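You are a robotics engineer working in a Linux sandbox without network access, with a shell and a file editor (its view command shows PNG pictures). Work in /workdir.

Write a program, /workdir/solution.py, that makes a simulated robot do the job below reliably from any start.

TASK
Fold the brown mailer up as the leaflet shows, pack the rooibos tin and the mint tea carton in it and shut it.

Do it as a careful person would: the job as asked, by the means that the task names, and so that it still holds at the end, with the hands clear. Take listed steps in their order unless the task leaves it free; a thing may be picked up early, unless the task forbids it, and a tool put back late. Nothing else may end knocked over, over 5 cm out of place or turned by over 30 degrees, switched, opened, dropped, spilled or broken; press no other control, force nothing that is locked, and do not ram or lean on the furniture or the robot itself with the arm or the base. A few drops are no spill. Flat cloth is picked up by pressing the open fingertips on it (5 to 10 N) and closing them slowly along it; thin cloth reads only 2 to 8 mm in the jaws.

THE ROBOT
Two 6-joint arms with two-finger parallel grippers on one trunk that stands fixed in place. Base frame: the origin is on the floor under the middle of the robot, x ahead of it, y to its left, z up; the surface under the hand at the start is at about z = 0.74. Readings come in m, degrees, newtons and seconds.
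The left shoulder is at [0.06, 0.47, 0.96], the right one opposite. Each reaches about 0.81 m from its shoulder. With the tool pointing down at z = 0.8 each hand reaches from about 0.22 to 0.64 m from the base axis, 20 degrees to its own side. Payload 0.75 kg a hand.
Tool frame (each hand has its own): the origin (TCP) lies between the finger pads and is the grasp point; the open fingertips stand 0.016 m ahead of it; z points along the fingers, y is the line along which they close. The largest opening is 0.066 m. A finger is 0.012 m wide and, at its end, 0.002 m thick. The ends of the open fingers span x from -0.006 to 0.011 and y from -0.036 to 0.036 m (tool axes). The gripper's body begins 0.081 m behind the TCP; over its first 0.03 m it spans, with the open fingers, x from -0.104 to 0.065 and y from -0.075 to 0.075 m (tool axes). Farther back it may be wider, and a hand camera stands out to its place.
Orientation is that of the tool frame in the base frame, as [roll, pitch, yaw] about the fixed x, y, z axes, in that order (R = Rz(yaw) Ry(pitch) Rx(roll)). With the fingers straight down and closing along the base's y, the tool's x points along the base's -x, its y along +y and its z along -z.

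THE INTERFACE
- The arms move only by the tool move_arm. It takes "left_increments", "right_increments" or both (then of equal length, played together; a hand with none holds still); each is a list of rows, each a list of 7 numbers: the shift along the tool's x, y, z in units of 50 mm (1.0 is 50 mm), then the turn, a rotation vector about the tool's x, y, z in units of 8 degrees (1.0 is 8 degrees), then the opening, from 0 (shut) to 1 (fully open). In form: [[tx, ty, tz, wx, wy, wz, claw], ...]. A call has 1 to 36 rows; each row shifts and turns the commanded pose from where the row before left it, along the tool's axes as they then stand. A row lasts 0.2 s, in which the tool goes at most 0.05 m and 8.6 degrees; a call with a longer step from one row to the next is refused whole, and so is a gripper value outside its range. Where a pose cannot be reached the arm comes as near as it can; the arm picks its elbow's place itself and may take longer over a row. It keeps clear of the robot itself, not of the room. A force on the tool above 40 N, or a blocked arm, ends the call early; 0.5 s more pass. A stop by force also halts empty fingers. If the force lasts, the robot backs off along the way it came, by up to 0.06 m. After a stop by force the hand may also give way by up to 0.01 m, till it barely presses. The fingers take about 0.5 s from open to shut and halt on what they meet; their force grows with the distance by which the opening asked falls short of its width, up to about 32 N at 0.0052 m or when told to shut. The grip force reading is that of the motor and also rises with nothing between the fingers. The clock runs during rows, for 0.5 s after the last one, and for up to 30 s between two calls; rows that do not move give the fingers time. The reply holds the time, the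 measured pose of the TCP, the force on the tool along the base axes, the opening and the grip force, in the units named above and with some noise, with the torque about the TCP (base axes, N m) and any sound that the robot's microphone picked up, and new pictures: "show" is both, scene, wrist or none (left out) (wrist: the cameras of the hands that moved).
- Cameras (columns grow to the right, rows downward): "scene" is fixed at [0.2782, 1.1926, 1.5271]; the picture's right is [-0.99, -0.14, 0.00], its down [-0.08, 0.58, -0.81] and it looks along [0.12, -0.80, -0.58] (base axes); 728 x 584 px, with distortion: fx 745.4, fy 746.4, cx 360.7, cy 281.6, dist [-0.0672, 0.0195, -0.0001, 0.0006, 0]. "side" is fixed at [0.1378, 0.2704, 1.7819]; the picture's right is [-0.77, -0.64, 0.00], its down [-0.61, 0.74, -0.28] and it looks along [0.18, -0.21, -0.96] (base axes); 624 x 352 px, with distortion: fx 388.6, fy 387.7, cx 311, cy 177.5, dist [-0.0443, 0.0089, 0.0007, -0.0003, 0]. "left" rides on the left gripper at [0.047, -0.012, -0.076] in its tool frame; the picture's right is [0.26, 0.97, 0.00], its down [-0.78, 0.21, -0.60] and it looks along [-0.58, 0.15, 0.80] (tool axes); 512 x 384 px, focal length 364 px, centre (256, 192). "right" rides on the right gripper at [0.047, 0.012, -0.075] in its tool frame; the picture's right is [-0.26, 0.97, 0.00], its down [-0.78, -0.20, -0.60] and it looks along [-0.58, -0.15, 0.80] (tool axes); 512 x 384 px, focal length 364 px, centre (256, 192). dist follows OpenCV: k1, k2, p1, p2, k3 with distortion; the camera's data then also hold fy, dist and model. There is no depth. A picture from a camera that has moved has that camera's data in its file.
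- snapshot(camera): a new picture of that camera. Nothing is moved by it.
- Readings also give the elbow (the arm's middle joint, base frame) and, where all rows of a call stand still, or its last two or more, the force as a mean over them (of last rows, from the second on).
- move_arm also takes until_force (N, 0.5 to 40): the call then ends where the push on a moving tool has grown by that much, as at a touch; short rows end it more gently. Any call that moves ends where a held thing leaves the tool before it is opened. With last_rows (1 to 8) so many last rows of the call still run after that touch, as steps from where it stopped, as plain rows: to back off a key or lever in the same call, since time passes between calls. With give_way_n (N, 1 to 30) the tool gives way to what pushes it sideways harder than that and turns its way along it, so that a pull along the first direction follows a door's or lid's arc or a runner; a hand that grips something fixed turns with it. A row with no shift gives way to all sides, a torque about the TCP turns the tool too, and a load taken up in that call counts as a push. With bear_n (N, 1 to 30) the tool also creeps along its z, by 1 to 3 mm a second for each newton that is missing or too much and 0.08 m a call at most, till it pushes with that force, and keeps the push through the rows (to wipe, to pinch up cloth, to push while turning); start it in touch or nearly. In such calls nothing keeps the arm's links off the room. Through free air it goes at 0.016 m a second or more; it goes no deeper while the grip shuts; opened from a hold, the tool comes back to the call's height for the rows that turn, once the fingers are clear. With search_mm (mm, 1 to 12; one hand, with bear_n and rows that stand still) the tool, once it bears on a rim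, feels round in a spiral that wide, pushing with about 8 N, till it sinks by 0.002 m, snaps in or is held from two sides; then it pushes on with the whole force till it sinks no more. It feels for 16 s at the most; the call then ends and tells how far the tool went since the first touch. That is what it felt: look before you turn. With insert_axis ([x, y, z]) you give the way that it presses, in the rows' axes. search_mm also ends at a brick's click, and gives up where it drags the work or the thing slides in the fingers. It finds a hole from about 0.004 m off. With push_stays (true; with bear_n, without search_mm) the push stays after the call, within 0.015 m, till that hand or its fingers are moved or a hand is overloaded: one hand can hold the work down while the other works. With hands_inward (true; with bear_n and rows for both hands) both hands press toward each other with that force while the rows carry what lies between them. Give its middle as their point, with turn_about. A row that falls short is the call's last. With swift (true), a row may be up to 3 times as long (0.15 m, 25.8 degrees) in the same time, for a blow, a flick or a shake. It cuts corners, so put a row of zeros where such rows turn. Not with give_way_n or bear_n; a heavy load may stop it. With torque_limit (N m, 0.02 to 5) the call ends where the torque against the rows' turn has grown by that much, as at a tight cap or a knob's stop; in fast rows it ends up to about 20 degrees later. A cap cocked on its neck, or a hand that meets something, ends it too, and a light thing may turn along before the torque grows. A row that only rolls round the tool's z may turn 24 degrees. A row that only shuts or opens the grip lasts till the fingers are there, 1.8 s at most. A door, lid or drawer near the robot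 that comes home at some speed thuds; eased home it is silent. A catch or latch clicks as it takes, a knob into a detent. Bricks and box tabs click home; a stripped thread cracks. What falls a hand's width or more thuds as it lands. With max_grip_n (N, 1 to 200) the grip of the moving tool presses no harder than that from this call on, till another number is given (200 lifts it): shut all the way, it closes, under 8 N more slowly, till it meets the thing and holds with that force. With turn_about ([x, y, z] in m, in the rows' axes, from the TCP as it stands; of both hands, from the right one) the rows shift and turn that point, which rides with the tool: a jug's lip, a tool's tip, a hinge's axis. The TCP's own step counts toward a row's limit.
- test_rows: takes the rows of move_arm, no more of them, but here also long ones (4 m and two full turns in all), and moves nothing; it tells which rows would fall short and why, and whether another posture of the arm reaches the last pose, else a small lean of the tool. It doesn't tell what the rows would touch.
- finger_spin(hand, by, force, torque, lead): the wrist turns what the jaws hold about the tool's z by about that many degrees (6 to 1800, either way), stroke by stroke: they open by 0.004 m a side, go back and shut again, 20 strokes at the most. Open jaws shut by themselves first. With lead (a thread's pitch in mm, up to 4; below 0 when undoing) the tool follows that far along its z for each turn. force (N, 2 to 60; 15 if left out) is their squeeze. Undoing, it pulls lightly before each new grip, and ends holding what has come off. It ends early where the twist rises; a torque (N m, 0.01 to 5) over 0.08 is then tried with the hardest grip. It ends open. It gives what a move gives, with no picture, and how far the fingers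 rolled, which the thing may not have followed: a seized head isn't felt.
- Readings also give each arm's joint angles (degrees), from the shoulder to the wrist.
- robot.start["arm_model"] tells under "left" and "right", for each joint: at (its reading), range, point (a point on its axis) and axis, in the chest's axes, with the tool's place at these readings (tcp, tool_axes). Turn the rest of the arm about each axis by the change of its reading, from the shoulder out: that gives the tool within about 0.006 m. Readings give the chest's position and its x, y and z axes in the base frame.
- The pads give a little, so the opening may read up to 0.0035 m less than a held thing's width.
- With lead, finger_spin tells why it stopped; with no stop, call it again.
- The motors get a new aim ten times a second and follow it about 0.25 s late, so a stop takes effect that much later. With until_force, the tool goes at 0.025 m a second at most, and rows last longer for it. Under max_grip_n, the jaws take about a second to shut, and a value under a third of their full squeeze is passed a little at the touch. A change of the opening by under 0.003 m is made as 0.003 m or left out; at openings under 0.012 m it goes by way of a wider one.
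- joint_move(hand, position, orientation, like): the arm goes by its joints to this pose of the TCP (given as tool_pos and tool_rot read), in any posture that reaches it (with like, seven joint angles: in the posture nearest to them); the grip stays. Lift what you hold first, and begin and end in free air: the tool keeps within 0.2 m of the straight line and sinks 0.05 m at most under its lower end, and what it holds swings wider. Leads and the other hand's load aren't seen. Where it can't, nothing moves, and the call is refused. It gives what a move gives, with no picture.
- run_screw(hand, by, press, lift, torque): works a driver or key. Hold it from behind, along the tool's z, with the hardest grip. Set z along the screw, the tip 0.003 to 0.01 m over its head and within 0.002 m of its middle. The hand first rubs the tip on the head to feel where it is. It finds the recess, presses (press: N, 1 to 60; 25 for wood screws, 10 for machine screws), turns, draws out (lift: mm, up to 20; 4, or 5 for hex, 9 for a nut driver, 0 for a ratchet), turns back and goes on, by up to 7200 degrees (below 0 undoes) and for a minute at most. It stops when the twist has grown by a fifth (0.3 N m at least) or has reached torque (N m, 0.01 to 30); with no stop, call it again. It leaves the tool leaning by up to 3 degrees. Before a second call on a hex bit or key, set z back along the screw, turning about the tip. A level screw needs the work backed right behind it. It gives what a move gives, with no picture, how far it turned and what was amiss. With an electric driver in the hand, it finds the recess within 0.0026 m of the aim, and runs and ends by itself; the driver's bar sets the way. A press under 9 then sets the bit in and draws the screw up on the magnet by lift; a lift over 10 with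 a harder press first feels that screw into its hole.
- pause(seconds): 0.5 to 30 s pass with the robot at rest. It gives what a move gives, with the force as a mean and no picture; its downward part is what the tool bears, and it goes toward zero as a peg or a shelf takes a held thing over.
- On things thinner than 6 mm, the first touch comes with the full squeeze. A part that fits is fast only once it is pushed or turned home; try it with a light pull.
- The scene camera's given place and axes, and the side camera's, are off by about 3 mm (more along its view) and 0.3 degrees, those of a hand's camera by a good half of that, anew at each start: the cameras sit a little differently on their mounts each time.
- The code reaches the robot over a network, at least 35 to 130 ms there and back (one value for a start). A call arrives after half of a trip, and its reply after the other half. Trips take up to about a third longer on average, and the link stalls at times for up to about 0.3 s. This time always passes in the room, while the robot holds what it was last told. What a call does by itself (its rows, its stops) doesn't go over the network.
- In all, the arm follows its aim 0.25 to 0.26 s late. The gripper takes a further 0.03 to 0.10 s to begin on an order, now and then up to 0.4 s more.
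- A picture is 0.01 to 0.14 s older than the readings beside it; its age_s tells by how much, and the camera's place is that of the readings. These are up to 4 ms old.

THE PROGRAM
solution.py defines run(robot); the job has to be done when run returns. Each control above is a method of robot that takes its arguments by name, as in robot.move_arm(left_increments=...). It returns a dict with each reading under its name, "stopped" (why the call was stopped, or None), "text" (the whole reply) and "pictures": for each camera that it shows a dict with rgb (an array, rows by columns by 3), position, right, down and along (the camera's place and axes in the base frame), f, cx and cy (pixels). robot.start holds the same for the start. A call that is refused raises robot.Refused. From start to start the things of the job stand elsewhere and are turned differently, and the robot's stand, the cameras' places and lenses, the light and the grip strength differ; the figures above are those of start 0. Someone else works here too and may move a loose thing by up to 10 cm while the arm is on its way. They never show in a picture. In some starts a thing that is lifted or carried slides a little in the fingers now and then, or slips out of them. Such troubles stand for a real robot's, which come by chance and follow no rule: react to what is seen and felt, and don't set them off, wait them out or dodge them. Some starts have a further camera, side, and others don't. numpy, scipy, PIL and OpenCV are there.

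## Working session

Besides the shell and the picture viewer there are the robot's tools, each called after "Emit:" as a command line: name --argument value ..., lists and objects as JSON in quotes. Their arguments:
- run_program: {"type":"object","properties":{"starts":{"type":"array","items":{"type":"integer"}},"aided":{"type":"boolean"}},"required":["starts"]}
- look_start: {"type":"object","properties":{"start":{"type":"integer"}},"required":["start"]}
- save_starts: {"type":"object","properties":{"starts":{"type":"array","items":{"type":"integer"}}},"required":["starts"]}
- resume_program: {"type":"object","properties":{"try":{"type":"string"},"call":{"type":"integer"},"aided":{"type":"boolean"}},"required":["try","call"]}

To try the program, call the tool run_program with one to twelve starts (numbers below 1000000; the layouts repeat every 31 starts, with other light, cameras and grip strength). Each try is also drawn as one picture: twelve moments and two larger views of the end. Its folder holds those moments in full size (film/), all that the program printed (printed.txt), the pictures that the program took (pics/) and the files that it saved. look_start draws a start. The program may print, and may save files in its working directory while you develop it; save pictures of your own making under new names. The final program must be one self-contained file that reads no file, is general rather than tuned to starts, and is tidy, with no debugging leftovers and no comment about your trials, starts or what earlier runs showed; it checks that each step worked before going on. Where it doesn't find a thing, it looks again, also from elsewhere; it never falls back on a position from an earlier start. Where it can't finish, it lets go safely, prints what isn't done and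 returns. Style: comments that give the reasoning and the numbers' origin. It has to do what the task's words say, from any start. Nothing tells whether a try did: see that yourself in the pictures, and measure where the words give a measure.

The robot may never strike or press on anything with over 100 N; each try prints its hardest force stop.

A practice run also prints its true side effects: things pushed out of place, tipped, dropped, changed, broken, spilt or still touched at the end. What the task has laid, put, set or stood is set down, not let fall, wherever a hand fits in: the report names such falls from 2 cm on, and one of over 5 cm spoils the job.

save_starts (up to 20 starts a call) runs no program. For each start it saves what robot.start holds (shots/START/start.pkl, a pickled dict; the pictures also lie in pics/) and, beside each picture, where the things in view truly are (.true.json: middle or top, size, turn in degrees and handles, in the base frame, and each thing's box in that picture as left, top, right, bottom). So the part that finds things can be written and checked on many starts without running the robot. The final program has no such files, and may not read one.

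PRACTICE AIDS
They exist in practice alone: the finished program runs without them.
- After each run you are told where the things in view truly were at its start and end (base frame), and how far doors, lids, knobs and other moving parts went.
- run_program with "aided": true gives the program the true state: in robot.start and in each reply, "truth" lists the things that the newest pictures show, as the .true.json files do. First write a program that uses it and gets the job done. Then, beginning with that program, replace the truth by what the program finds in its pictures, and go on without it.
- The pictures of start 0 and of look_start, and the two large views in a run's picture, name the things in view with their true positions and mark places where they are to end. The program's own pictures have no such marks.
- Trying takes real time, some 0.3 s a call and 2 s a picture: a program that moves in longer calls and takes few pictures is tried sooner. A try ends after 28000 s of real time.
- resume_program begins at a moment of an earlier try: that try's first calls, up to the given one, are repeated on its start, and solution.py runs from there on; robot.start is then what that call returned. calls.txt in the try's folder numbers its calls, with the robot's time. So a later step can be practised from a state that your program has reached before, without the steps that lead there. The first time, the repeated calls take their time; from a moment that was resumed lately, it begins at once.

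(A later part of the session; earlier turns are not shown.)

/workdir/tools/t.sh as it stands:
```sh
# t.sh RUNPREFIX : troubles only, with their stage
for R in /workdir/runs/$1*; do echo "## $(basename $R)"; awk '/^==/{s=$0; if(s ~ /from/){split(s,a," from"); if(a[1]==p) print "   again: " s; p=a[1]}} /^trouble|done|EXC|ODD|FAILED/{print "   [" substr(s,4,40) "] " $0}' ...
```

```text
truly, at the end (base frame, m): brown mailer middle [0.368, 0.002, 0.741], turned -91.0 degrees; rooibos tin middle [0.367, 0.038, 0.752], turned -2.0 degrees; brown mailer inside top [0.372, 0.002, 0.743], turned -91.0 degrees; mint tea carton middle [0.372, -0.033, 0.752], turned -1.0 degrees; brown mailer left wall top middle [0.369, 0.097, 0.805], turned to 82.1 degrees (shut 90.0, open 0.0); brown mailer right wall top middle [0.366, -0.093, 0.805], turned to 81.5 degrees (shut 90.0, open 0.0); brown mailer left outer wall middle [0.369, 0.101, 0.773], turned to 89.6 degrees (shut 90.0, open 0.0); brown mailer left inner wall middle [0.369, 0.094, 0.774], turned to 97.2 degrees (shut 90.0, open 0.0); brown mailer left back ear middle [0.4, 0.097, 0.771], turned to 89.5 degrees (shut 90.0, open 0.0); brown mailer left front ear middle [0.337, 0.098, 0.772], turned to 89.5 degrees (shut 90.0, open 0.0); brown mailer right outer wall middle [0.366, -0.096, 0.773], turned to 89.6 degrees (shut 90.0, open 0.0); brown mailer left lid wing middle [0.37, 0.086, 0.779], turned to 98.2 degrees (shut 90.0, open 0.0); brown mailer right back ear middle [0.397, -0.093, 0.771], turned to 89.5 degrees (shut 90.0, open 0.0); brown mailer right inner wall middle [0.366, -0.089, 0.775], turned to 97.8 degrees (shut 90.0, open 0.0); brown mailer right front ear middle [0.335, -0.092, 0.772], turned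 to 89.5 degrees (shut 90.0, open 0.0); brown mailer right lid wing middle [0.368, -0.082, 0.779], turned to 97.7 degrees (shut 90.0, open 0.0)
truly, parts that move: brown mailer left wall top turns from 90 (shut) to 0 (open) degrees: 0 at the start, -0.2 to 98.6 on the way, 82.1 at the end; brown mailer left outer wall turns from 90 (shut) to 0 (open) degrees: -0 at the start, -0 to 90.6 on the way, 89.6 at the end; brown mailer left back ear turns from 90 (shut) to 0 (open) degrees: 0 at the start, -26.7 to 172 on the way, 89.5 at the end; brown mailer left inner wall turns from 90 (shut) to 0 (open) degrees: 0 at the start, 0 to 109.8 on the way, 97.2 at the end; brown mailer left front ear turns from 90 (shut) to 0 (open) degrees: -0 at the start, -36.2 to 172 on the way, 89.5 at the end; brown mailer left lid wing turns from 90 (shut) to 0 (open) degrees: 0 at the start, -18.3 to 172 on the way, 98.2 at the end; brown mailer back wall turns from 90 (shut) to 0 (open) degrees: -0 at the start, -0.1 to 147.3 on the way, 90.9 at the end; brown mailer front wall turns from 90 (shut) to 0 (open) degrees: 0 at the start, 0 to 148.9 on the way, 89.4 at the end

start 130: the program ran to its end; ended at 881 s after 323 calls; force stops 0; side effects: none; picture: runs/093_start130/film.png
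truly, at the start (base frame, m): brown mailer middle [0.307, -0.007, 0.741], turned -73.0 degrees; rooibos tin middle [0.368, 0.352, 0.749], turned 49.0 degrees; brown mailer inside top [0.31, -0.006, 0.743], turned -73.0 degrees; mint tea carton middle [0.287, -0.315, 0.749], turned 172.0 degrees; brown mailer right outer wall middle [0.345, -0.131, 0.741], turned to -0.0 degrees (shut 90.0, open 0.0); brown mailer right wall top middle [0.355, -0.165, 0.741], turned to 0.0 degrees (shut 90.0, open 0.0); brown mailer right inner wall middle [0.365, -0.197, 0.741], turned to 0.0 degrees (shut 90.0, open 0.0); brown mailer right front ear middle [0.259, -0.147, 0.741], turned to -0.0 degrees (shut 90.0, open 0.0); brown mailer right back ear middle [0.425, -0.096, 0.741], turned to 0.0 degrees (shut 90.0, open 0.0); brown mailer front wall middle [0.223, -0.033, 0.741], turned to 0.0 degrees (shut 90.0, open 0.0); brown mailer back wall middle [0.391, 0.019, 0.741], turned to -0.0 degrees (shut 90.0, open 0.0); brown mailer right lid wing middle [0.506, -0.061, 0.741], turned to 0.0 degrees (shut 90.0, open 0.0); brown mailer left back ear middle [0.354, 0.133, 0.741], turned to 0.0 degrees (shut 90.0, open 0.0); brown mailer left wall top middle [0.258, 0.15, 0.741], turned to 0.0 degrees (shut 90.0, open 0.0); brown mailer left inner wall middle [0.248, 0.183, 0.741], turned to 0.0 degrees (shut 90.0, open 0.0); brown mailer left outer wall middle [0.268, 0.117, 0.741], turned to -0.0 degrees (shut 90.0, open 0.0)
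truly, at the end (base frame, m): brown mailer middle [0.379, -0.011, 0.741], turned -91.0 degrees; rooibos tin middle [0.381, 0.022, 0.752], turned 0.0 degrees; brown mailer inside top [0.383, -0.011, 0.743], turned -91.0 degrees; mint tea carton middle [0.383, -0.049, 0.752], turned 0.0 degrees; brown mailer right wall top middle [0.377, -0.106, 0.805], turned to 81.5 degrees (shut 90.0, open 0.0); brown mailer left wall top middle [0.38, 0.084, 0.805], turned to 81.0 degrees (shut 90.0, open 0.0); brown mailer right outer wall middle [0.377, -0.11, 0.773], turned to 89.6 degrees (shut 90.0, open 0.0); brown mailer right inner wall middle [0.377, -0.103, 0.775], turned to 97.8 degrees (shut 90.0, open 0.0); brown mailer right back ear middle [0.408, -0.107, 0.771], turned to 89.5 degrees (shut 90.0, open 0.0); brown mailer left outer wall middle [0.38, 0.087, 0.773], turned to 89.6 degrees (shut 90.0, open 0.0); brown mailer right front ear middle [0.345, -0.106, 0.772], turned to 89.5 degrees (shut 90.0, open 0.0); brown mailer right lid wing middle [0.378, -0.095, 0.779], turned to 98.4 degrees (shut 90.0, open 0.0); brown mailer left inner wall middle [0.38, 0.08, 0.775], turned to 98.3 degrees (shut 90.0, open 0.0); brown mailer left front ear middle [0.348, 0.084, 0.772], turned to 89.5 degrees (shut 90.0, open 0.0); brown mailer left back ear middle [0.411, 0.083, 0.771], turned to 89.5 degrees (shut 90.0, open 0.0); brown mailer left lid wing middle [0.381, 0.072, 0.779], turned to 98.4 degrees (shut 90.0, open 0.0)
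truly, parts that move: brown mailer right outer wall turns from 90 (shut) to 0 (open) degrees: -0 at the start, -0 to 90.8 on the way, 89.6 at the end; brown mailer right wall top turns from 90 (shut) to 0 (open) degrees: 0 at the start, -1.7 to 98.5 on the way, 81.5 at the end; brown mailer right inner wall turns from 90 (shut) to 0 (open) degrees: 0 at the start, -0.1 to 109 on the way, 97.8 at the end; brown mailer right front ear turns from 90 (shut) to 0 (open) degrees: -0 at the start, -34.2 to 172 on the way, 89.5 at the end; brown mailer right back ear turns from 90 (shut) to 0 (open) degrees: 0 at the start, -13.3 to 172 on the way, 89.5 at the end; brown mailer front wall turns from 90 (shut) to 0 (open) degrees: 0 at the start, 0 to 148.4 on the way, 89.4 at the end; brown mailer back wall turns from 90 (shut) to 0 (open) degrees: -0 at the start, -0.1 to 147.3 on the way, 90.9 at the end; brown mailer right lid wing turns from 90 (shut) to 0 (open) degrees: 0 at the start, 0 to 172 on the way, 98.4 at the end

start 131: the program ran to its end; ended at 937 s after 348 calls; force stops 1, the hardest at 40 N; side effects: none; picture: runs/093_start131/film.png
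truly, at the start (base frame, m): brown mailer middle [0.33, 0.035, 0.741], turned -118.0 degrees; rooibos tin middle [0.23, 0.249, 0.749], turned 11.0 degrees; brown mailer inside top [0.333, 0.033, 0.743], turned -118.0 degrees; mint tea carton middle [0.245, -0.286, 0.749], turned 89.0 degrees; brown mailer left wall top middle [0.407, 0.18, 0.741], turned to 0.0 degrees (shut 90.0, open 0.0); brown mailer left inner wall middle [0.424, 0.21, 0.741], turned to 0.0 degrees (shut 90.0, open 0.0); brown mailer left front ear middle [0.31, 0.181, 0.741], turned to -0.0 degrees (shut 90.0, open 0.0); brown mailer left outer wall middle [0.391, 0.149, 0.741], turned to -0.0 degrees (shut 90.0, open 0.0); brown mailer right wall top middle [0.252, -0.111, 0.741], turned to 0.0 degrees (shut 90.0, open 0.0); brown mailer right inner wall middle [0.236, -0.141, 0.741], turned to 0.0 degrees (shut 90.0, open 0.0); brown mailer right outer wall middle [0.268, -0.08, 0.741], turned to -0.0 degrees (shut 90.0, open 0.0); brown mailer right back ear middle [0.349, -0.112, 0.741], turned to 0.0 degrees (shut 90.0, open 0.0); brown mailer left back ear middle [0.463, 0.1, 0.741], turned to 0.0 degrees (shut 90.0, open 0.0); brown mailer right front ear middle [0.197, -0.03, 0.741], turned to -0.0 degrees (shut 90.0, open 0.0); brown mailer front wall middle [0.252, 0.076, 0.741], turned to 0.0 degrees (shut 90.0, open 0.0); brown mailer right lid wing middle [0.432, -0.145, 0.741], turned to 0.0 degrees (shut 90.0, open 0.0)
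truly, at the end (base frame, m): brown mailer middle [0.375, -0.009, 0.741], turned -92.0 degrees; rooibos tin middle [0.38, 0.027, 0.752], turned 179.0 degrees; brown mailer inside top [0.379, -0.009, 0.743], turned -92.0 degrees; mint tea carton middle [0.375, -0.051, 0.752], turned -180.0 degrees; brown mailer right wall top middle [0.372, -0.104, 0.805], turned to 81.3 degrees (shut 90.0, open 0.0); brown mailer left wall top middle [0.377, 0.087, 0.805], turned to 81.7 degrees (shut 90.0, open 0.0); brown mailer right outer wall middle [0.372, -0.107, 0.773], turned to 89.6 degrees (shut 90.0, open 0.0); brown mailer right back ear middle [0.403, -0.104, 0.771], turned to 89.5 degrees (shut 90.0, open 0.0); brown mailer right inner wall middle [0.372, -0.1, 0.775], turned to 98.0 degrees (shut 90.0, open 0.0); brown mailer left outer wall middle [0.378, 0.09, 0.773], turned to 89.6 degrees (shut 90.0, open 0.0); brown mailer right front ear middle [0.341, -0.103, 0.772], turned to 89.5 degrees (shut 90.0, open 0.0); brown mailer right lid wing middle [0.374, -0.094, 0.779], turned to 94.7 degrees (shut 90.0, open 0.0); brown mailer left front ear middle [0.346, 0.087, 0.772], turned to 89.5 degrees (shut 90.0, open 0.0); brown mailer left inner wall middle [0.377, 0.083, 0.774], turned to 97.5 degrees (shut 90.0, open 0.0); brown mailer left back ear middle [0.408, 0.086, 0.771], turned to 89.5 degrees (shut 90.0, open 0.0); brown mailer left lid wing middle [0.378, 0.076, 0.779], turned to 94.6 degrees (shut 90.0, open 0.0)
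truly, parts that move: brown mailer left wall top turns from 90 (shut) to 0 (open) degrees: 0 at the start, -0.5 to 98.9 on the way, 81.7 at the end; brown mailer left inner wall turns from 90 (shut) to 0 (open) degrees: 0 at the start, 0 to 102.6 on the way, 97.5 at the end; brown mailer left front ear turns from 90 (shut) to 0 (open) degrees: -0 at the start, -41.2 to 172 on the way, 89.5 at the end; brown mailer left outer wall turns from 90 (shut) to 0 (open) degrees: -0 at the start, -0 to 90.6 on the way, 89.6 at the end; brown mailer right wall top turns from 90 (shut) to 0 (open) degrees: 0 at the start, -0.1 to 89.2 on the way, 81.3 at the end; brown mailer right inner wall turns from 90 (shut) to 0 (open) degrees: 0 at the start, 0 to 105.7 on the way, 98 at the end; brown mailer right outer wall turns from 90 (shut) to 0 (open) degrees: -0 at the start, -0 to 91 on the way, 89.6 at the end; brown mailer right back ear turns from 90 (shut) to 0 (open) degrees: 0 at the start, -13.5 to 172 on the way, 89.5 at the end

start 132: the program ran to its end; ended at 958 s after 349 calls; force stops 0; side effects: none; picture: runs/093_start132/film.png
truly, at the start (base frame, m): brown mailer middle [0.336, -0.042, 0.741], turned -116.0 degrees; rooibos tin middle [0.239, 0.307, 0.749], turned 78.0 degrees; brown mailer inside top [0.339, -0.044, 0.743], turned -116.0 degrees; mint tea carton middle [0.342, -0.293, 0.749], turned 42.0 degrees; brown mailer left inner wall middle [0.424, 0.136, 0.741], turned to 0.0 degrees (shut 90.0, open 0.0); brown mailer left wall top middle [0.409, 0.106, 0.741], turned to 0.0 degrees (shut 90.0, open 0.0); brown mailer left outer wall middle [0.393, 0.074, 0.741], turned to -0.0 degrees (shut 90.0, open 0.0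); brown mailer left front ear middle [0.311, 0.104, 0.741], turned to -0.0 degrees (shut 90.0, open 0.0); brown mailer right back ear middle [0.36, -0.188, 0.741], turned to 0.0 degrees (shut 90.0, open 0.0); brown mailer right lid wing middle [0.444, -0.219, 0.741], turned to 0.0 degrees (shut 90.0, open 0.0); brown mailer left back ear middle [0.467, 0.027, 0.741], turned to 0.0 degrees (shut 90.0, open 0.0); brown mailer right outer wall middle [0.278, -0.159, 0.741], turned to -0.0 degrees (shut 90.0, open 0.0); brown mailer right wall top middle [0.263, -0.19, 0.741], turned to 0.0 degrees (shut 90.0, open 0.0); brown mailer right inner wall middle [0.248, -0.221, 0.741], turned to 0.0 degrees (shut 90.0, open 0.0); brown mailer back wall middle [0.415, -0.081, 0.741], turned to -0.0 degrees (shut 90.0, open 0.0); brown mailer lid middle [0.492, -0.12, 0.741], turned to -0.0 degrees (shut 90.0, open 0.0)
truly, at the end (base frame, m): brown mailer middle [0.378, -0.001, 0.741], turned -87.0 degrees; brown mailer inside top [0.382, -0.001, 0.743], turned -87.0 degrees; mint tea carton middle [0.382, -0.036, 0.752], turned -176.0 degrees; brown mailer right wall top middle [0.383, -0.096, 0.805], turned to 80.9 degrees (shut 90.0, open 0.0); brown mailer left wall top middle [0.372, 0.094, 0.805], turned to 81.2 degrees (shut 90.0, open 0.0); brown mailer right outer wall middle [0.383, -0.099, 0.773], turned to 89.6 degrees (shut 90.0, open 0.0); brown mailer left outer wall middle [0.372, 0.097, 0.773], turned to 89.6 degrees (shut 90.0, open 0.0); brown mailer right front ear middle [0.351, -0.098, 0.772], turned to 89.5 degrees (shut 90.0, open 0.0); brown mailer right inner wall middle [0.383, -0.092, 0.775], turned to 98.3 degrees (shut 90.0, open 0.0); brown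 mailer left back ear middle [0.403, 0.096, 0.771], turned to 89.5 degrees (shut 90.0, open 0.0); brown mailer left inner wall middle [0.373, 0.09, 0.775], turned to 98.1 degrees (shut 90.0, open 0.0); brown mailer right back ear middle [0.414, -0.094, 0.771], turned to 89.5 degrees (shut 90.0, open 0.0); brown mailer right lid wing middle [0.383, -0.084, 0.779], turned to 98.1 degrees (shut 90.0, open 0.0); brown mailer left front ear middle [0.341, 0.092, 0.772], turned to 89.5 degrees (shut 90.0, open 0.0); brown mailer left lid wing middle [0.374, 0.084, 0.779], turned to 94.9 degrees (shut 90.0, open 0.0); brown mailer lid middle [0.378, -0.001, 0.802], turned to 91.5 degrees (shut 90.0, open 0.0)
truly, parts that move: brown mailer left inner wall turns from 90 (shut) to 0 (open) degrees: 0 at the start, 0 to 104.3 on the way, 98.1 at the end; brown mailer left wall top turns from 90 (shut) to 0 (open) degrees: 0 at the start, -0.1 to 98.9 on the way, 81.2 at the end; brown mailer left outer wall turns from 90 (shut) to 0 (open) degrees: -0 at the start, -0.1 to 90.6 on the way, 89.6 at the end; brown mailer left front ear turns from 90 (shut) to 0 (open) degrees: -0 at the start, -34.5 to 172 on the way, 89.5 at the end; brown mailer right back ear turns from 90 (shut) to 0 (open) degrees: 0 at the start, -14.4 to 172 on the way, 89.5 at the end; brown mailer right lid wing turns from 90 (shut) to 0 (open) degrees: 0 at the start, 0 to 172 on the way, 98.1 at the end; brown mailer left back ear turns from 90 (shut) to 0 (open) degrees: 0 at the start, -28.2 to 172 on the way, 89.5 at the end; brown mailer right outer wall turns from 90 (shut) to 0 (open) degrees: -0 at the start, -0.1 to 90.7 on the way, 89.6 at the end

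start 133: the program ran to its end; ended at 386 s after 148 calls; force stops 0; side effects: none; picture: runs/093_start133/film.png
truly, at the start (base frame, m): brown mailer middle [0.299, -0.001, 0.741], turned -82.0 degrees; rooibos tin middle [0.412, 0.345, 0.749], turned 14.0 degrees; brown mailer inside top [0.303, -0.001, 0.743], turned -82.0 degrees; mint tea carton middle [0.445, -0.3, 0.749], turned 177.0 degrees; brown mailer right inner wall middle [0.326, -0.199, 0.741], turned to 0.0 degrees (shut 90.0, open 0.0); brown mailer right wall top middle [0.321, -0.165, 0.741], turned to 0.0 degrees (shut 90.0, open 0.0); brown mailer right outer wall middle [0.316, -0.13, 0.741], turned to -0.0 degrees (shut 90.0, open 0.0); brown mailer right back ear middle [0.401, -0.109, 0.741], turned to 0.0 degrees (shut 90.0, open 0.0); brown mailer left outer wall middle [0.282, 0.127, 0.741], turned to -0.0 degrees (shut 90.0, open 0.0); brown mailer left wall top middle [0.277, 0.162, 0.741], turned to 0.0 degrees (shut 90.0, open 0.0); brown mailer left back ear middle [0.369, 0.129, 0.741], turned to 0.0 degrees (shut 90.0, open 0.0); brown mailer left inner wall middle [0.272, 0.196, 0.741], turned to 0.0 degrees (shut 90.0, open 0.0); brown mailer left front ear middle [0.197, 0.106, 0.741], turned to -0.0 degrees (shut 90.0, open 0.0); brown mailer right lid wing middle [0.487, -0.087, 0.741], turned to 0.0 degrees (shut 90.0, open 0.0); brown mailer right front ear middle [0.229, -0.132, 0.741], turned to -0.0 degrees (shut 90.0, open 0.0); brown mailer left lid wing middle [0.458, 0.131, 0.741], turned to 0.0 degrees (shut 90.0, open 0.0)
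truly, at the end (base frame, m): brown mailer middle [0.31, 0.003, 0.744], turned -92.0 degrees; rooibos tin middle [0.457, 0.343, 0.749], turned -180.0 degrees; brown mailer inside top [0.315, 0.003, 0.745], turned -92.0 degrees; mint tea carton middle [0.456, -0.32, 0.749], turned 0.0 degrees; brown mailer right inner wall middle [0.305, -0.196, 0.745], turned to -0.0 degrees (shut 90.0, open 0.0); brown mailer left inner wall middle [0.316, 0.202, 0.744], turned to -0.0 degrees (shut 90.0, open 0.0); brown mailer right wall top middle [0.306, -0.162, 0.744], turned to 0.4 degrees (shut 90.0, open 0.0); brown mailer left wall top middle [0.315, 0.167, 0.744], turned to 0.5 degrees (shut 90.0, open 0.0); brown mailer right outer wall middle [0.307, -0.127, 0.744], turned to 0.3 degrees (shut 90.0, open 0.0); brown mailer left outer wall middle [0.314, 0.133, 0.744], turned to 0.1 degrees (shut 90.0, open 0.0); brown mailer left front ear middle [0.227, 0.125, 0.747], turned to 0.1 degrees (shut 90.0, open 0.0); brown mailer right back ear middle [0.394, -0.12, 0.742], turned to 0.1 degrees (shut 90.0, open 0.0); brown mailer right front ear middle [0.22, -0.115, 0.747], turned to 0.0 degrees (shut 90.0, open 0.0); brown mailer left back ear middle [0.4, 0.12, 0.742], turned to 0.1 degrees (shut 90.0, open 0.0); brown mailer right lid wing middle [0.482, -0.113, 0.742], turned to 0.3 degrees (shut 90.0, open 0.0); brown mailer left lid wing middle [0.488, 0.101, 0.758], turned to 44.3 degrees (shut 90.0, open 0.0)
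truly, parts that move: brown mailer right inner wall turns from 90 (shut) to 0 (open) degrees: 0 at the start, 0 to 0 on the way, -0 at the end; brown mailer right wall top turns from 90 (shut) to 0 (open) degrees: 0 at the start, 0 to 0.5 on the way, 0.4 at the end; brown mailer right outer wall turns from 90 (shut) to 0 (open) degrees: -0 at the start, -0 to 0.4 on the way, 0.3 at the end; brown mailer right back ear turns from 90 (shut) to 0 (open) degrees: 0 at the start, 0 to 0.2 on the way, 0.1 at the end; brown mailer left outer wall turns from 90 (shut) to 0 (open) degrees: -0 at the start, -0.1 to 0.1 on the way, 0.1 at the end; brown mailer left wall top turns from 90 (shut) to 0 (open) degrees: 0 at the start, 0 to 0.6 on the way, 0.5 at the end; brown mailer left back ear turns from 90 (shut) to 0 (open) degrees: 0 at the start, 0 to 0.1 on the way, 0.1 at the end; brown mailer left inner wall turns from 90 (shut) to 0 (open) degrees: 0 at the start, 0 to 0 on the way, -0 at the end

start 134: the program ran to its end; ended at 889 s after 336 calls; force stops 0; side effects: none; picture: runs/093_start134/film.png
truly, at the start (base frame, m): brown mailer middle [0.374, -0.092, 0.741], turned -69.0 degrees; rooibos tin middle [0.345, 0.251, 0.749], turned -3.0 degrees; brown mailer inside top [0.378, -0.09, 0.743], turned -69.0 degrees; mint tea carton middle [0.341, -0.385, 0.749], turned 109.0 degrees; brown mailer right inner wall middle [0.446, -0.277, 0.741], turned to 0.0 degrees (shut 90.0, open 0.0); brown mailer right wall top middle [0.434, -0.245, 0.741], turned to 0.0 degrees (shut 90.0, open 0.0); brown mailer right outer wall middle [0.421, -0.213, 0.741], turned to -0.0 degrees (shut 90.0, open 0.0); brown mailer right front ear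 middle [0.337, -0.235, 0.741], turned to -0.0 degrees (shut 90.0, open 0.0); brown mailer right back ear middle [0.498, -0.172, 0.741], turned to 0.0 degrees (shut 90.0, open 0.0); brown mailer left wall top middle [0.314, 0.062, 0.741], turned to 0.0 degrees (shut 90.0, open 0.0); brown mailer left outer wall middle [0.327, 0.03, 0.741], turned to -0.0 degrees (shut 90.0, open 0.0); brown mailer left inner wall middle [0.302, 0.094, 0.741], turned to 0.0 degrees (shut 90.0, open 0.0); brown mailer left back ear middle [0.411, 0.052, 0.741], turned to 0.0 degrees (shut 90.0, open 0.0); brown mailer left front ear middle [0.25, -0.011, 0.741], turned to -0.0 degrees (shut 90.0, open 0.0); brown mailer left lid wing middle [0.497, 0.075, 0.741], turned to 0.0 degrees (shut 90.0, open 0.0); brown mailer back wall middle [0.456, -0.06, 0.741], turned to -0.0 degrees (shut 90.0, open 0.0)
truly, at the end (base frame, m): brown mailer middle [0.38, 0.005, 0.741], turned -89.0 degrees; rooibos tin middle [0.386, 0.045, 0.752], turned 180.0 degrees; brown mailer inside top [0.384, 0.005, 0.743], turned -89.0 degrees; mint tea carton middle [0.385, -0.033, 0.752], turned -179.0 degrees; brown mailer left wall top middle [0.378, 0.1, 0.805], turned to 87.3 degrees (shut 90.0, open 0.0); brown mailer right wall top middle [0.382, -0.09, 0.805], turned to 81.8 degrees (shut 90.0, open 0.0); brown mailer left outer wall middle [0.377, 0.103, 0.773], turned to 89.6 degrees (shut 90.0, open 0.0); brown mailer left back ear middle [0.409, 0.101, 0.771], turned to 89.5 degrees (shut 90.0, open 0.0); brown mailer right outer wall middle [0.382, -0.094, 0.773], turned to 89.6 degrees (shut 90.0, open 0.0); brown mailer left inner wall middle [0.378, 0.096, 0.774], turned to 92.1 degrees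 (shut 90.0, open 0.0); brown mailer left front ear middle [0.346, 0.099, 0.772], turned to 89.5 degrees (shut 90.0, open 0.0); brown mailer left lid wing middle [0.379, 0.089, 0.779], turned to 98.1 degrees (shut 90.0, open 0.0); brown mailer right inner wall middle [0.382, -0.087, 0.774], turned to 97.5 degrees (shut 90.0, open 0.0); brown mailer right front ear middle [0.35, -0.091, 0.772], turned to 89.5 degrees (shut 90.0, open 0.0); brown mailer right back ear middle [0.413, -0.089, 0.771], turned to 89.5 degrees (shut 90.0, open 0.0); brown mailer right lid wing middle [0.383, -0.079, 0.779], turned to 98.2 degrees (shut 90.0, open 0.0)
truly, parts that move: brown mailer right inner wall turns from 90 (shut) to 0 (open) degrees: 0 at the start, -0.1 to 109 on the way, 97.5 at the end; brown mailer right wall top turns from 90 (shut) to 0 (open) degrees: 0 at the start, -1.5 to 95.7 on the way, 81.8 at the end; brown mailer right outer wall turns from 90 (shut) to 0 (open) degrees: -0 at the start, -0.1 to 91 on the way, 89.6 at the end; brown mailer right front ear turns from 90 (shut) to 0 (open) degrees: -0 at the start, -38.5 to 172 on the way, 89.5 at the end; brown mailer right back ear turns from 90 (shut) to 0 (open) degrees: 0 at the start, -14.4 to 172 on the way, 89.5 at the end; brown mailer left wall top turns from 90 (shut) to 0 (open) degrees: 0 at the start, -0.1 to 98.3 on the way, 87.3 at the end; brown mailer left outer wall turns from 90 (shut) to 0 (open) degrees: -0 at the start, -0 to 90.6 on the way, 89.6 at the end; brown mailer left inner wall turns from 90 (shut) to 0 (open) degrees: 0 at the start, 0 to 109.8 on the way, 92.1 at the end

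start 135: the program ran to its end; ended at 949 s after 359 calls; force stops 0; side effects: none; picture: runs/093_start135/film.png
truly, at the start (base frame, m): brown mailer middle [0.354, 0.094, 0.741], turned -83.0 degrees; rooibos tin middle [0.331, 0.455, 0.749], turned -171.0 degrees; brown mailer inside top [0.358, 0.095, 0.743], turned -83.0 degrees; mint tea carton middle [0.4, -0.228, 0.749], turned -47.0 degrees; brown mailer right front ear middle [0.282, -0.035, 0.741], turned to -0.0 degrees (shut 90.0, open 0.0); brown mailer right outer wall middle [0.37, -0.035, 0.741], turned to -0.0 degrees (shut 90.0, open 0.0); brown mailer right wall top middle [0.374, -0.069, 0.741], turned to 0.0 degrees (shut 90.0, open 0.0); brown mailer front wall middle [0.267, 0.084, 0.741], turned to 0.0 degrees (shut 90.0, open 0.0); brown mailer left inner wall middle [0.33, 0.292, 0.741], turned to 0.0 degrees (shut 90.0, open 0.0); brown mailer right inner wall middle [0.378, -0.103, 0.741], turned to 0.0 degrees (shut 90.0, open 0.0); brown mailer left wall top middle [0.334, 0.258, 0.741], turned to 0.0 degrees (shut 90.0, open 0.0); brown mailer left back ear middle [0.425, 0.224, 0.741], turned to 0.0 degrees (shut 90.0, open 0.0); brown mailer left outer wall middle [0.338, 0.224, 0.741], turned to -0.0 degrees (shut 90.0, open 0.0); brown mailer right back ear middle [0.454, -0.014, 0.741], turned to 0.0 degrees (shut 90.0, open 0.0); brown mailer left lid wing middle [0.514, 0.225, 0.741], turned to 0.0 degrees (shut 90.0, open 0.0); brown mailer back wall middle [0.441, 0.105, 0.741], turned to -0.0 degrees (shut 90.0, open 0.0)
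truly, at the end (base frame, m): brown mailer middle [0.371, 0.002, 0.741], turned -89.0 degrees; rooibos tin middle [0.375, 0.039, 0.752], turned 2.0 degrees; brown mailer inside top [0.375, 0.002, 0.743], turned -89.0 degrees; mint tea carton middle [0.377, -0.033, 0.752], turned 2.0 degrees; brown mailer left wall top middle [0.369, 0.097, 0.805], turned to 81.9 degrees (shut 90.0, open 0.0); brown mailer right wall top middle [0.373, -0.093, 0.805], turned to 79.4 degrees (shut 90.0, open 0.0); brown mailer left outer wall middle [0.368, 0.1, 0.773], turned to 89.6 degrees (shut 90.0, open 0.0); brown mailer right outer wall middle [0.373, -0.097, 0.773], turned to 89.7 degrees (shut 90.0, open 0.0); brown mailer left inner wall middle [0.369, 0.093, 0.774], turned to 97.3 degrees (shut 90.0, open 0.0); brown mailer left back ear middle [0.4, 0.098, 0.771], turned to 89.5 degrees (shut 90.0, open 0.0); brown mailer left front ear middle [0.337, 0.096, 0.772], turned to 89.5 degrees (shut 90.0, open 0.0); brown mailer right inner wall middle [0.373, -0.09, 0.775], turned to 99.8 degrees (shut 90.0, open 0.0); brown mailer right front ear middle [0.341, -0.094, 0.772], turned to 89.5 degrees (shut 90.0, open 0.0); brown mailer right back ear middle [0.404, -0.092, 0.771], turned to 89.5 degrees (shut 90.0, open 0.0); brown mailer left lid wing middle [0.37, 0.086, 0.779], turned to 98.1 degrees (shut 90.0, open 0.0); brown mailer right lid wing middle [0.374, -0.082, 0.779], turned to 97.9 degrees (shut 90.0, open 0.0)
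truly, parts that move: brown mailer right front ear turns from 90 (shut) to 0 (open) degrees: -0 at the start, -42 to 172 on the way, 89.5 at the end; brown mailer right outer wall turns from 90 (shut) to 0 (open) degrees: -0 at the start, -0 to 91.8 on the way, 89.7 at the end; brown mailer right wall top turns from 90 (shut) to 0 (open) degrees: 0 at the start, -1.7 to 89.1 on the way, 79.4 at the end; brown mailer front wall turns from 90 (shut) to 0 (open) degrees: 0 at the start, 0 to 150.3 on the way, 89.3 at the end; brown mailer left inner wall turns from 90 (shut) to 0 (open) degrees: 0 at the start, 0 to 104.6 on the way, 97.3 at the end; brown mailer right inner wall turns from 90 (shut) to 0 (open) degrees: 0 at the start, 0 to 112.3 on the way, 99.8 at the end; brown mailer left wall top turns from 90 (shut) to 0 (open) degrees: 0 at the start, -0.2 to 98.4 on the way, 81.9 at the end; brown mailer left back ear turns from 90 (shut) to 0 (open) degrees: 0 at the start, -27.8 to 172 on the way, 89.5 at the end
```

```bash
cd /workdir; sh tools/t.sh 093 200
```

```text
## 093_start124
   [lift the front wall from #87 t=188] #98 lift_front l -120 78 46 e 4 5 4 w66.1 | back=80 ODD {'left hand out of reach, approached as far as the arm can': "row 33 (row 33: the arm would meet the rob
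   [roll the right wall in from #172 t=443] #204 roll_side<side_wall r 19 92 51 w11.0 | Rtop=80 Rinner=101 ODD {'heard': 'click, click'}
   [roll the left wall in from #210 t=541] trouble: the side flap has not come up
   again: == roll the left wall in from #233 t=603
   [roll the left wall in from #233 t=603] trouble: the side flap has not come up
   again: == roll the left wall in from #256 t=665
   [roll the left wall in from #256 t=665] trouble: the side flap has not come up
   again: == roll the left wall in from #279 t=728
   [roll the left wall in from #279 t=728] trouble: the side flap has not come up
   again: == roll the left wall in from #302 t=791
   [roll the left wall in from #302 t=791] trouble: the side flap has not come up
   [roll the left wall in from #302 t=791] not done, with all that follows it: roll the left wall in (it has not held after five tries)
## 093_start125
   [roll the right wall in from #181 t=451] #211 roll_side<side_wall r 21 92 50 e 4 -1 2 w9.6 | Rtop=80 Rinner=100 ODD {'heard': 'click, click'}
   [roll the left wall in from #217 t=546] #241 roll_side<side_wall l 19 90 51 w11.6 | box(375 2 0) Ltop=81 Linner=100 ODD {'heard': 'click, click'}
   [shut the lid from #321 t=844] done: the mailer is folded, packed and shut
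## 093_start126
   [roll the right wall in from #168 t=454] #199 roll_side<side_wall r 16 90 48 w9.7 | Rinner=100 Rtop=80 ODD {'heard': 'click, click'}
   [roll the left wall in from #205 t=550] #229 roll_side<side_wall l 15 91 51 w11.9 ODD {'heard': 'click, click'}
   [shut the lid from #309 t=848] done: the mailer is folded, packed and shut
## 093_start127
   [roll the right wall in from #161 t=428] #191 roll_side<side_wall r 19 92 49 w9.7 | Rinner=101 Rtop=80 ODD {'heard': 'click, click'}
   [roll the left wall in from #197 t=524] #224 roll_side<side_wall l 18 92 50 w9.7 | Ltop=80 ODD {'heard': 'click, click'}
   [shut the lid from #305 t=828] done: the mailer is folded, packed and shut
## 093_start128
   [raise the back wall from #26 t=34] #85 lift_back<back_wall l 66 98 89 w13.3 | Lwing=20 back=80 ODD {'stopped in row 13 (left hand)': 'the held thing left the tool; the commanded pose is now the me
   [roll the right wall in from #170 t=456] #187 stand_side<side_wall r -3 238 19 w0.0 ODD {'stopped in row 28 (right hand)': 'the force on the tool passed its limit at 40 N (the readings are from aft
   [roll the right wall in from #170 t=456] trouble: stopped in row 28 (right hand): the force on the tool passed its limit at 40 N (the readings are from after the stop); the commanded pose is now th
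   again: == roll the right wall in from #194 t=514
   [roll the right wall in from #194 t=514] #203 roll_side<side_wall r 18 86 45 e 0 -5 -0 w31.3 | Rbear=89 Rinner=73 Router=88 Rfear=89 back=87 ODD {'stopped in row 10 (right hand)': 'the held thing l
   [roll the right wall in from #194 t=514] #209 roll_side<side_wall r 17 92 47 w9.0 | Rinner=101 Rtop=80 ODD {'heard': 'click, click'}
   [roll the left wall in from #215 t=583] #237 roll_side<side_wall l 17 91 50 w10.6 | Ltop=80 Linner=100 ODD {'heard': 'click, click'}
   [pack the rooibos tin from #243 t=670] #250 carry<move l 107 313 64 w17.5 | rooi(492 323 0 -179) ODD {'stopped in row 5 (left hand)': 'the held thing left the tool; the commanded pose is now the me
   [pack the rooibos tin from #243 t=670] trouble: stopped in row 5 (left hand): the held thing left the tool; the commanded pose is now the measured one
   again: == pack the rooibos tin from #257 t=695
   [shut the lid from #338 t=912] done: the mailer is folded, packed and shut
## 093_start129
   [roll the right wall in from #168 t=443] #200 roll_side<side_wall r 19 91 50 w10.8 | Rtop=80 Rinner=101 ODD {'heard': 'click, click'}
   [roll the left wall in from #206 t=541] #229 roll_side<side_wall l 17 90 50 w10.6 | Linner=100 Ltop=80 ODD {'heard': 'click, click'}
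   [shut the lid from #309 t=838] done: the mailer is folded, packed and shut
## 093_start130
   [roll the right wall in from #168 t=451] #192 roll_side<side_wall r 17 85 47 e -1 -6 2 w32.4 | Rbear=90 Rinner=46 Rtop=95 Router=89 Rfear=90 ODD {'stopped in row 10 (right hand)': 'the held thing l
   [roll the right wall in from #168 t=451] #200 roll_side<side_wall r 17 92 49 w9.7 | Rtop=80 Rinner=101 ODD {'heard': 'click, click'}
   [roll the left wall in from #206 t=550] #227 roll_side<side_wall l 18 93 50 w9.7 | Ltop=80 Linner=101 ODD {'heard': 'click, click'}
   [shut the lid from #308 t=848] done: the mailer is folded, packed and shut
## 093_start131
   [roll the right wall in from #176 t=470] #190 pry<stand_side r -17 199 21 e -2 5 0 w65.7 ODD {'stopped in row 6 (right hand)': 'the force on the tool passed its limit at 40 N (the readings are from
   [roll the right wall in from #176 t=470] #207 roll_side<side_wall r 16 93 49 w9.9 ODD {'heard': 'click, click'}
   [roll the left wall in from #213 t=571] #237 roll_side<side_wall l 17 89 50 w12.4 | box(374 0 0) Linner=100 ODD {'heard': 'click, click'}
   [pack the mint tea carton from #261 t=698] trouble: the mint tea carton is no longer under the hand
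   again: == pack the mint tea carton from #272 t=717
   [pack the mint tea carton from #272 t=717] #273 locate<take r -144 501 110 e -3 -0 -0 w65.7 ODD {'right hand out of reach, approached as far as the arm can': "row 11 (row 11: the arm would meet the
   [shut the lid from #333 t=903] done: the mailer is folded, packed and shut
## 093_start132
   [raise the back wall from #26 t=35] #77 lift_back<back_wall l 100 104 82 e 34 9 -7 w15.2 | Lwing=34 back=54 ODD {'stopped in row 6 (left hand)': 'the held thing left the tool; the commanded pose is
   [roll the right wall in from #164 t=446] #202 roll_side<side_wall r 17 86 53 w19.2 | box(368 11 0) Rinner=100 Rtop=80 ODD {'heard': 'click, click'}
   [roll the right wall in from #164 t=446] trouble: the tabs have not clicked
   [roll the left wall in from #211 t=567] #244 roll_side<side_wall l 20 90 46 w15.9 | Linner=100 Ltop=80 ODD {'heard': 'click, click'}
   [shut the lid from #334 t=924] done: the mailer is folded, packed and shut
## 093_start133
   [raise the back wall from #26 t=33] trouble: the left hand has not got hold of the lid (opening 0.0 mm)
   again: == raise the back wall from #91 t=181
   [raise the back wall from #91 t=181] trouble: the left hand has not got hold of the lid (opening 0.0 mm)
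   again: == raise the back wall from #112 t=239
   [raise the back wall from #112 t=239] trouble: the left hand has not got hold of the lid (opening 0.0 mm)
   again: == raise the back wall from #123 t=285
   [raise the back wall from #123 t=285] trouble: the left hand has not got hold of the lid (opening 0.0 mm)
   again: == raise the back wall from #134 t=332
   [raise the back wall from #134 t=332] trouble: the left hand has not got hold of the lid (opening 0.0 mm)
   [raise the back wall from #134 t=332] not done, with all that follows it: raise the back wall (it has not held after five tries)
## 093_start134
   [roll the right wall in from #180 t=459] #211 roll_side<side_wall r 22 92 45 e 4 -0 1 w9.7 | Rinner=101 Rtop=80 ODD {'heard': 'click, click'}
   [roll the left wall in from #217 t=556] #239 roll_side<side_wall l 19 91 51 w10.5 | Ltop=81 Linner=100 ODD {'heard': 'click, click'}
   [shut the lid from #321 t=856] done: the mailer is folded, packed and shut
## 093_start135
   [roll the right wall in from #183 t=463] trouble: the outer wall has not stayed up
   again: == roll the right wall in from #222 t=552
   [roll the right wall in from #222 t=552] #231 roll_side<side_wall r 20 85 54 e 3 -6 8 w30.9 | Rbear=94 Rtop=85 Rinner=53 Rfear=94 ODD {'stopped in row 10 (right hand)': 'the held thing left the too
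   [roll the right wall in from #222 t=552] #238 roll_side<side_wall r 20 93 51 w9.6 | Rtop=80 Rinner=101 ODD {'heard': 'click, click'}
   [roll the left wall in from #244 t=620] #264 roll_side<side_wall l 18 91 51 w9.6 | Linner=100 ODD {'heard': 'click, click'}
   [shut the lid from #344 t=916] done: the mailer is folded, packed and shut
```

```bash
cd /workdir; awk '/== roll the left wall in from #210/,/== roll the left wall in from #256/' runs/093_start124/out.txt | cut -c1-200; echo; awk '/== roll the right wall in from #172/,/#190/' runs/093_start124/out.txt | cut -c1-200
```

```text
== roll the left wall in from #210 t=541
#211 side_wall r -7 46 20 w0.0 | front=88 back=88
#212 stand_side<side_wall l -13 207 55 e 2 4 5 w66.1
#213 pry<stand_side l -19 212 19 e -4 8 -1 w65.8
#214 pry<stand_side l -15 191 24 e 0 -3 5 w66.1
#215 pry<stand_side l -13 197 81 e 2 2 5 w66.1
  look ok le mis 0.00 1s box(373 7 -1) err(-2 2 0) Louter=1/0 Ltop=-3/-0 Linner=1/-0
#217 stand_side<side_wall l -13 207 56 e 2 3 5 w66.1
#218 pry<stand_side l -18 212 19 e -3 8 -2 w65.8
#219 pry<stand_side l -14 192 25 e 1 -3 5 w66.1
#220 pry<stand_side l -13 198 82 e 2 3 6 w66.1
  look ok le mis 0.00 1s box(372 7 -1) err(-3 2 0) Louter=0/0 Ltop=2/-0 Linner=-3/-0
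#222 stand_side<side_wall l -12 207 56 e 3 4 5 w66.1
#223 pry<stand_side l -18 213 19 e -3 9 -1 w65.8
#224 pry<stand_side l -14 192 24 e 1 -3 5 w66.1
#225 pry<stand_side l -13 197 81 e 2 2 5 w66.1
  look ok le mis 0.00 0s box(372 7 -1) err(-2 2 0) Louter=-1/0 Ltop=2/-0 Linner=-2/-0
trouble: the side flap has not come up
#227 withdraw l -14 198 81 e 1 3 4 w66.1 r -4 40 24 e 2 -3 5 w0.0
#228 withdraw l -1 253 125 e 1 3 5 w66.1
#229 withdraw r 4 249 120 w0.0
#230 watch l -2 254 123 e 1 4 3 w66.1 r 4 249 120 w65.8
  look ok le+ri+sc mis 0.00 2s box(374 7 0) err(-2 2 1) Louter=1/0 Ltop=1/-0 Linner=-4/-0
== roll the left wall in from #233 t=603
#234 side_wall r -9 46 20 w0.0
#235 stand_side<side_wall l -13 207 56 e 2 3 5 w66.1
#236 pry<stand_side l -18 213 19 e -3 9 -2 w65.8
#237 pry<stand_side l -14 192 24 e 1 -2 4 w66.1
#238 pry<stand_side l -12 197 81 e 3 2 5 w66.1
  look ok le mis 0.00 0s box(373 6 0) err(-2 2 1) Louter=-1/0 Ltop=1/-0 Linner=-2/-0
#240 stand_side<side_wall l -12 207 56 e 3 4 5 w66.1
#241 pry<stand_side l -18 213 19 e -3 8 -1 w65.8
#242 pry<stand_side l -14 192 24 e 1 -3 4 w66.1
#243 pry<stand_side l -12 197 82 e 3 2 5 w66.1
  look ok le mis 0.00 0s box(373 6 0) err(-2 2 1) Louter=-1/0 Ltop=2/-0 Linner=-2/-0
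#245 stand_side<side_wall l -12 207 56 e 3 4 5 w66.1
#246 pry<stand_side l -18 213 19 e -3 9 -2 w65.8
#247 pry<stand_side l -14 192 25 e 1 -2 5 w66.1
#248 pry<stand_side l -14 199 81 e 1 3 4 w66.1
  look ok le mis 0.00 1s box(373 5 0) err(-2 1 1) Louter=-1/0 Ltop=2/-0 Linner=-2/-0
trouble: the side flap has not come up
#250 withdraw l -13 199 81 e 2 3 5 w66.1 r -5 40 24 e 2 -4 5 w0.0
#251 withdraw l 1 253 125 e 1 3 5 w66.1
#252 withdraw r 1 248 119 w0.0
#253 watch l 1 254 124 e 0 4 4 w66.1 r 0 248 119 w65.8
  look ok le+ri+sc mis 0.00 2s box(375 6 0) err(-1 2 0) Louter=1/0 Ltop=1/-0 Linner=-4/-0
== roll the left wall in from #256 t=665

== roll the right wall in from #172 t=443
#173 slide<side_wall l 1 203 94 e 1 4 5 w65.8 r 1 199 89 w66.1
  look ok le+ri+sc mis 0.00 1s box(407 5 0) err(-1 3 0)
#177 slide<side_wall l -3 205 19 e -3 6 -0 w66.1 r -0 198 21 w65.8
#178 drag<slide l -42 197 54 e 2 3 4 w65.8 r -45 205 49 w66.1 | box(376 -2 -1)
#179 watch<slide l 1 252 125 e 1 2 5 w65.8 r 1 250 120 w66.1
  look ok le+ri+sc mis 0.01 1s box(375 0 -1) err(-1 2 0)
#183 side_wall l -10 53 17 e -2 7 -1 w0.0
#184 stand_side<side_wall r -14 202 52 w66.1
#185 pry<stand_side r -17 205 22 w65.8
#186 pry<stand_side r -14 196 21 w66.1
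#187 pry<stand_side r -14 197 78 w66.1 | box(376 1 -1) Rinner=18
  look ok ri mis 0.00 1s box(373 5 -0) err(-3 4 1) Router=-1/0 Rtop=7/-2 Rinner=10/18
#189 stand_side<side_wall r -5 207 70 w0.0 | Rinner=39 Rtop=10 Router=11
#190 stand_side<side_wall r -10 93 80 w62.6 | Rtop=73 Rinner=21 Router=91 Rfear=104 Rbear=100 back=83
```

```bash
cd /workdir; awk '/== raise the back wall from #26/,/== raise the back wall from #134/' runs/093_start133/out.txt | cut -c1-220 | tail -n +22; cat tools/f.py
```

```text
#55 set_down<move r 123 336 50 w53.0
#56 park<clear_table r 92 333 111 w53.0
#57 watch<clear_table l 42 247 117 w65.9 r -25 248 119 w65.9
  look ok le+ri+sc mis 0.00 1s box(300 -2 8) err(1 -1 -0)
#61 slide<back_wall l 1 131 90 w65.9 r 1 132 89 w65.9
  look ok le+ri+sc mis 0.00 1s box(301 -3 8) err(2 -2 -0)
#65 slide<back_wall l -1 131 22 w65.9 r -1 132 20 w65.9
#66 drag<slide l 34 129 51 w65.9 r -8 129 49 w65.9 | box(310 0 -1)
#67 watch<slide l -1 249 120 w65.9 r -2 250 119 w65.9
  look ok le+ri+sc mis 0.00 1s box(311 -1 -1) err(1 -1 -0)
#71 lift_wing<back_wall l 190 114 54 e 1 -2 3 w65.9 r 163 38 67 w0.0
#72 lift_wing<back_wall r 161 39 19 w0.0
#73 pry<lift_wing l 187 117 21 w65.9
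#74 pry<lift_wing l 190 108 21 w65.9 LF(-17 22 9)
#75 pry<lift_wing l 189 121 66 w65.9 | Lwing=26
#76 lift_wing<back_wall l 149 161 114 w65.9 r 142 57 76 w0.0 | box(312 2 -2)
#77 watch<back_wall l -6 251 120 w65.9 r 4 249 120 w65.9
  look ok le+ri+sc mis 0.00 2s box(312 1 -2) err(0 -1 0) Lwing=24/26
#81 back_wall r -12 1 18 w65.7
#82 lift_back<back_wall l 110 193 124 w65.9
#83 lift_back<back_wall l 104 89 78 w30.0 | box(312 0 -3) Lwing=42 back=4
#84 lift_back<back_wall l 59 92 89 e -7 -3 -0 w0.0
trouble: the left hand has not got hold of the lid (opening 0.0 mm)
#85 withdraw l 68 95 90 w0.0 r -11 -0 21 w65.9
#86 withdraw l -8 250 119 w0.0 | box(312 0 -3) TILT3
#87 withdraw r 9 250 120 w65.9
#88 watch l -9 248 119 w65.9 r 8 250 120 w65.9
  look ok le+ri+sc mis 0.00 2s box(312 -0 -3) err(0 -0 0) back=-1 Lbear=-1/0 Lwing=41/41 Rbear=-1/0
== raise the back wall from #91 t=181
#92 slide<back_wall l 0 131 91 w65.9 r 2 131 89 w65.9
  look ok le+ri+sc mis 0.01 1s box(313 -2 -3) err(1 -2 0)
#96 slide<back_wall l -2 131 21 w65.9 r 1 134 20 w65.9 | box(312 0 -3)
#97 drag<slide l -10 133 51 w65.9 r 5 128 49 w65.9 | box(310 5 0) TILT3
#98 watch<slide l -0 250 121 w65.9 r -1 249 119 w65.9
  look ok le+ri+sc mis 0.00 1s box(311 4 0) err(1 -1 0)
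#102 back_wall r -12 1 18 w65.7 | box(310 5 0)
#103 lift_back<back_wall l 110 192 125 w65.9
#104 lift_back<back_wall l 104 89 78 w29.8
#105 lift_back<back_wall l 58 93 87 e -8 -2 -2 w0.0
trouble: the left hand has not got hold of the lid (opening 0.0 mm)
#106 withdraw l 67 94 91 w0.0 r -10 -1 20 w65.9
#107 withdraw l -0 250 119 w0.0 | box(310 4 0) TILT2
#108 withdraw r -2 250 120 w65.9
#109 watch l 0 249 119 w65.7 r 0 250 119 w65.9
  look ok le+ri+sc mis 0.00 2s box(311 3 -1) err(1 -1 -1) back=-1 Lbear=-1/0 Lwing=42/43 Rbear=-1/0
== raise the back wall from #112 t=239
#113 back_wall r -12 2 18 w65.9 | box(310 4 0)
#114 lift_back<back_wall l 110 192 124 w65.7
#115 lift_back<back_wall l 104 88 78 w29.6
#116 lift_back<back_wall l 57 90 89 e -8 -5 -0 w0.0
trouble: the left hand has not got hold of the lid (opening 0.0 mm)
#117 withdraw l 67 94 90 w0.0 r -11 -2 21 w65.9 | box(310 3 -1) TILT2
#118 withdraw l -1 250 119 w0.0
#119 withdraw r 0 250 120 w65.9
#120 watch l -0 249 121 w65.9 r 1 250 118 w65.9
  look ok le+ri+sc mis 0.00 2s box(311 2 -1) err(1 -1 -0) back=-1 Lbear=-1/0 Lwing=42/43 Rbear=-1/0
== raise the back wall from #123 t=285
#124 back_wall r -11 3 18 w65.9 | box(310 3 -1)
#125 lift_back<back_wall l 111 193 123 w65.9
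#126 lift_back<back_wall l 105 89 77 w30.2 | Lwing=44
#127 lift_back<back_wall l 58 91 88 e -8 -4 -1 w0.0
trouble: the left hand has not got hold of the lid (opening 0.0 mm)
#128 withdraw l 67 95 91 w0.0 r -11 -1 21 w65.9 | box(310 3 -2) TILT2
#129 withdraw l -6 250 120 w0.0
#130 withdraw r 4 250 119 w65.9
#131 watch l -6 250 119 w65.9 r 5 250 120 w65.9
  look ok le+ri+sc mis 0.00 2s box(311 2 -2) err(1 -1 0) back=-1 Lbear=-2/0 Lwing=42/44 Rbear=-1/0
== raise the back wall from #134 t=332
import pickle,sys,glob
L=pickle.load(open(sorted(glob.glob(f'/workdir/runs/{sys.argv[1]}*'))[0]+'/log.pkl','rb'))
for l in L:
    r=l['r']
    if int(sys.argv[2])<=l['n']<=int(sys.argv[3]) and 'clock' in r: print(l['n'],r['clock'],*[f"{s[0]} {[round(v*1e3) for v in r[s+'_tool_pos']]} F{[round(v) for v in r[s+'_contact_force']]} M{r[s+'_moment']}" for s in ('left','right') if len(sys.argv)<5 or s[0] in sys.argv[4]],(r['stopped'] or '')[:60])
```

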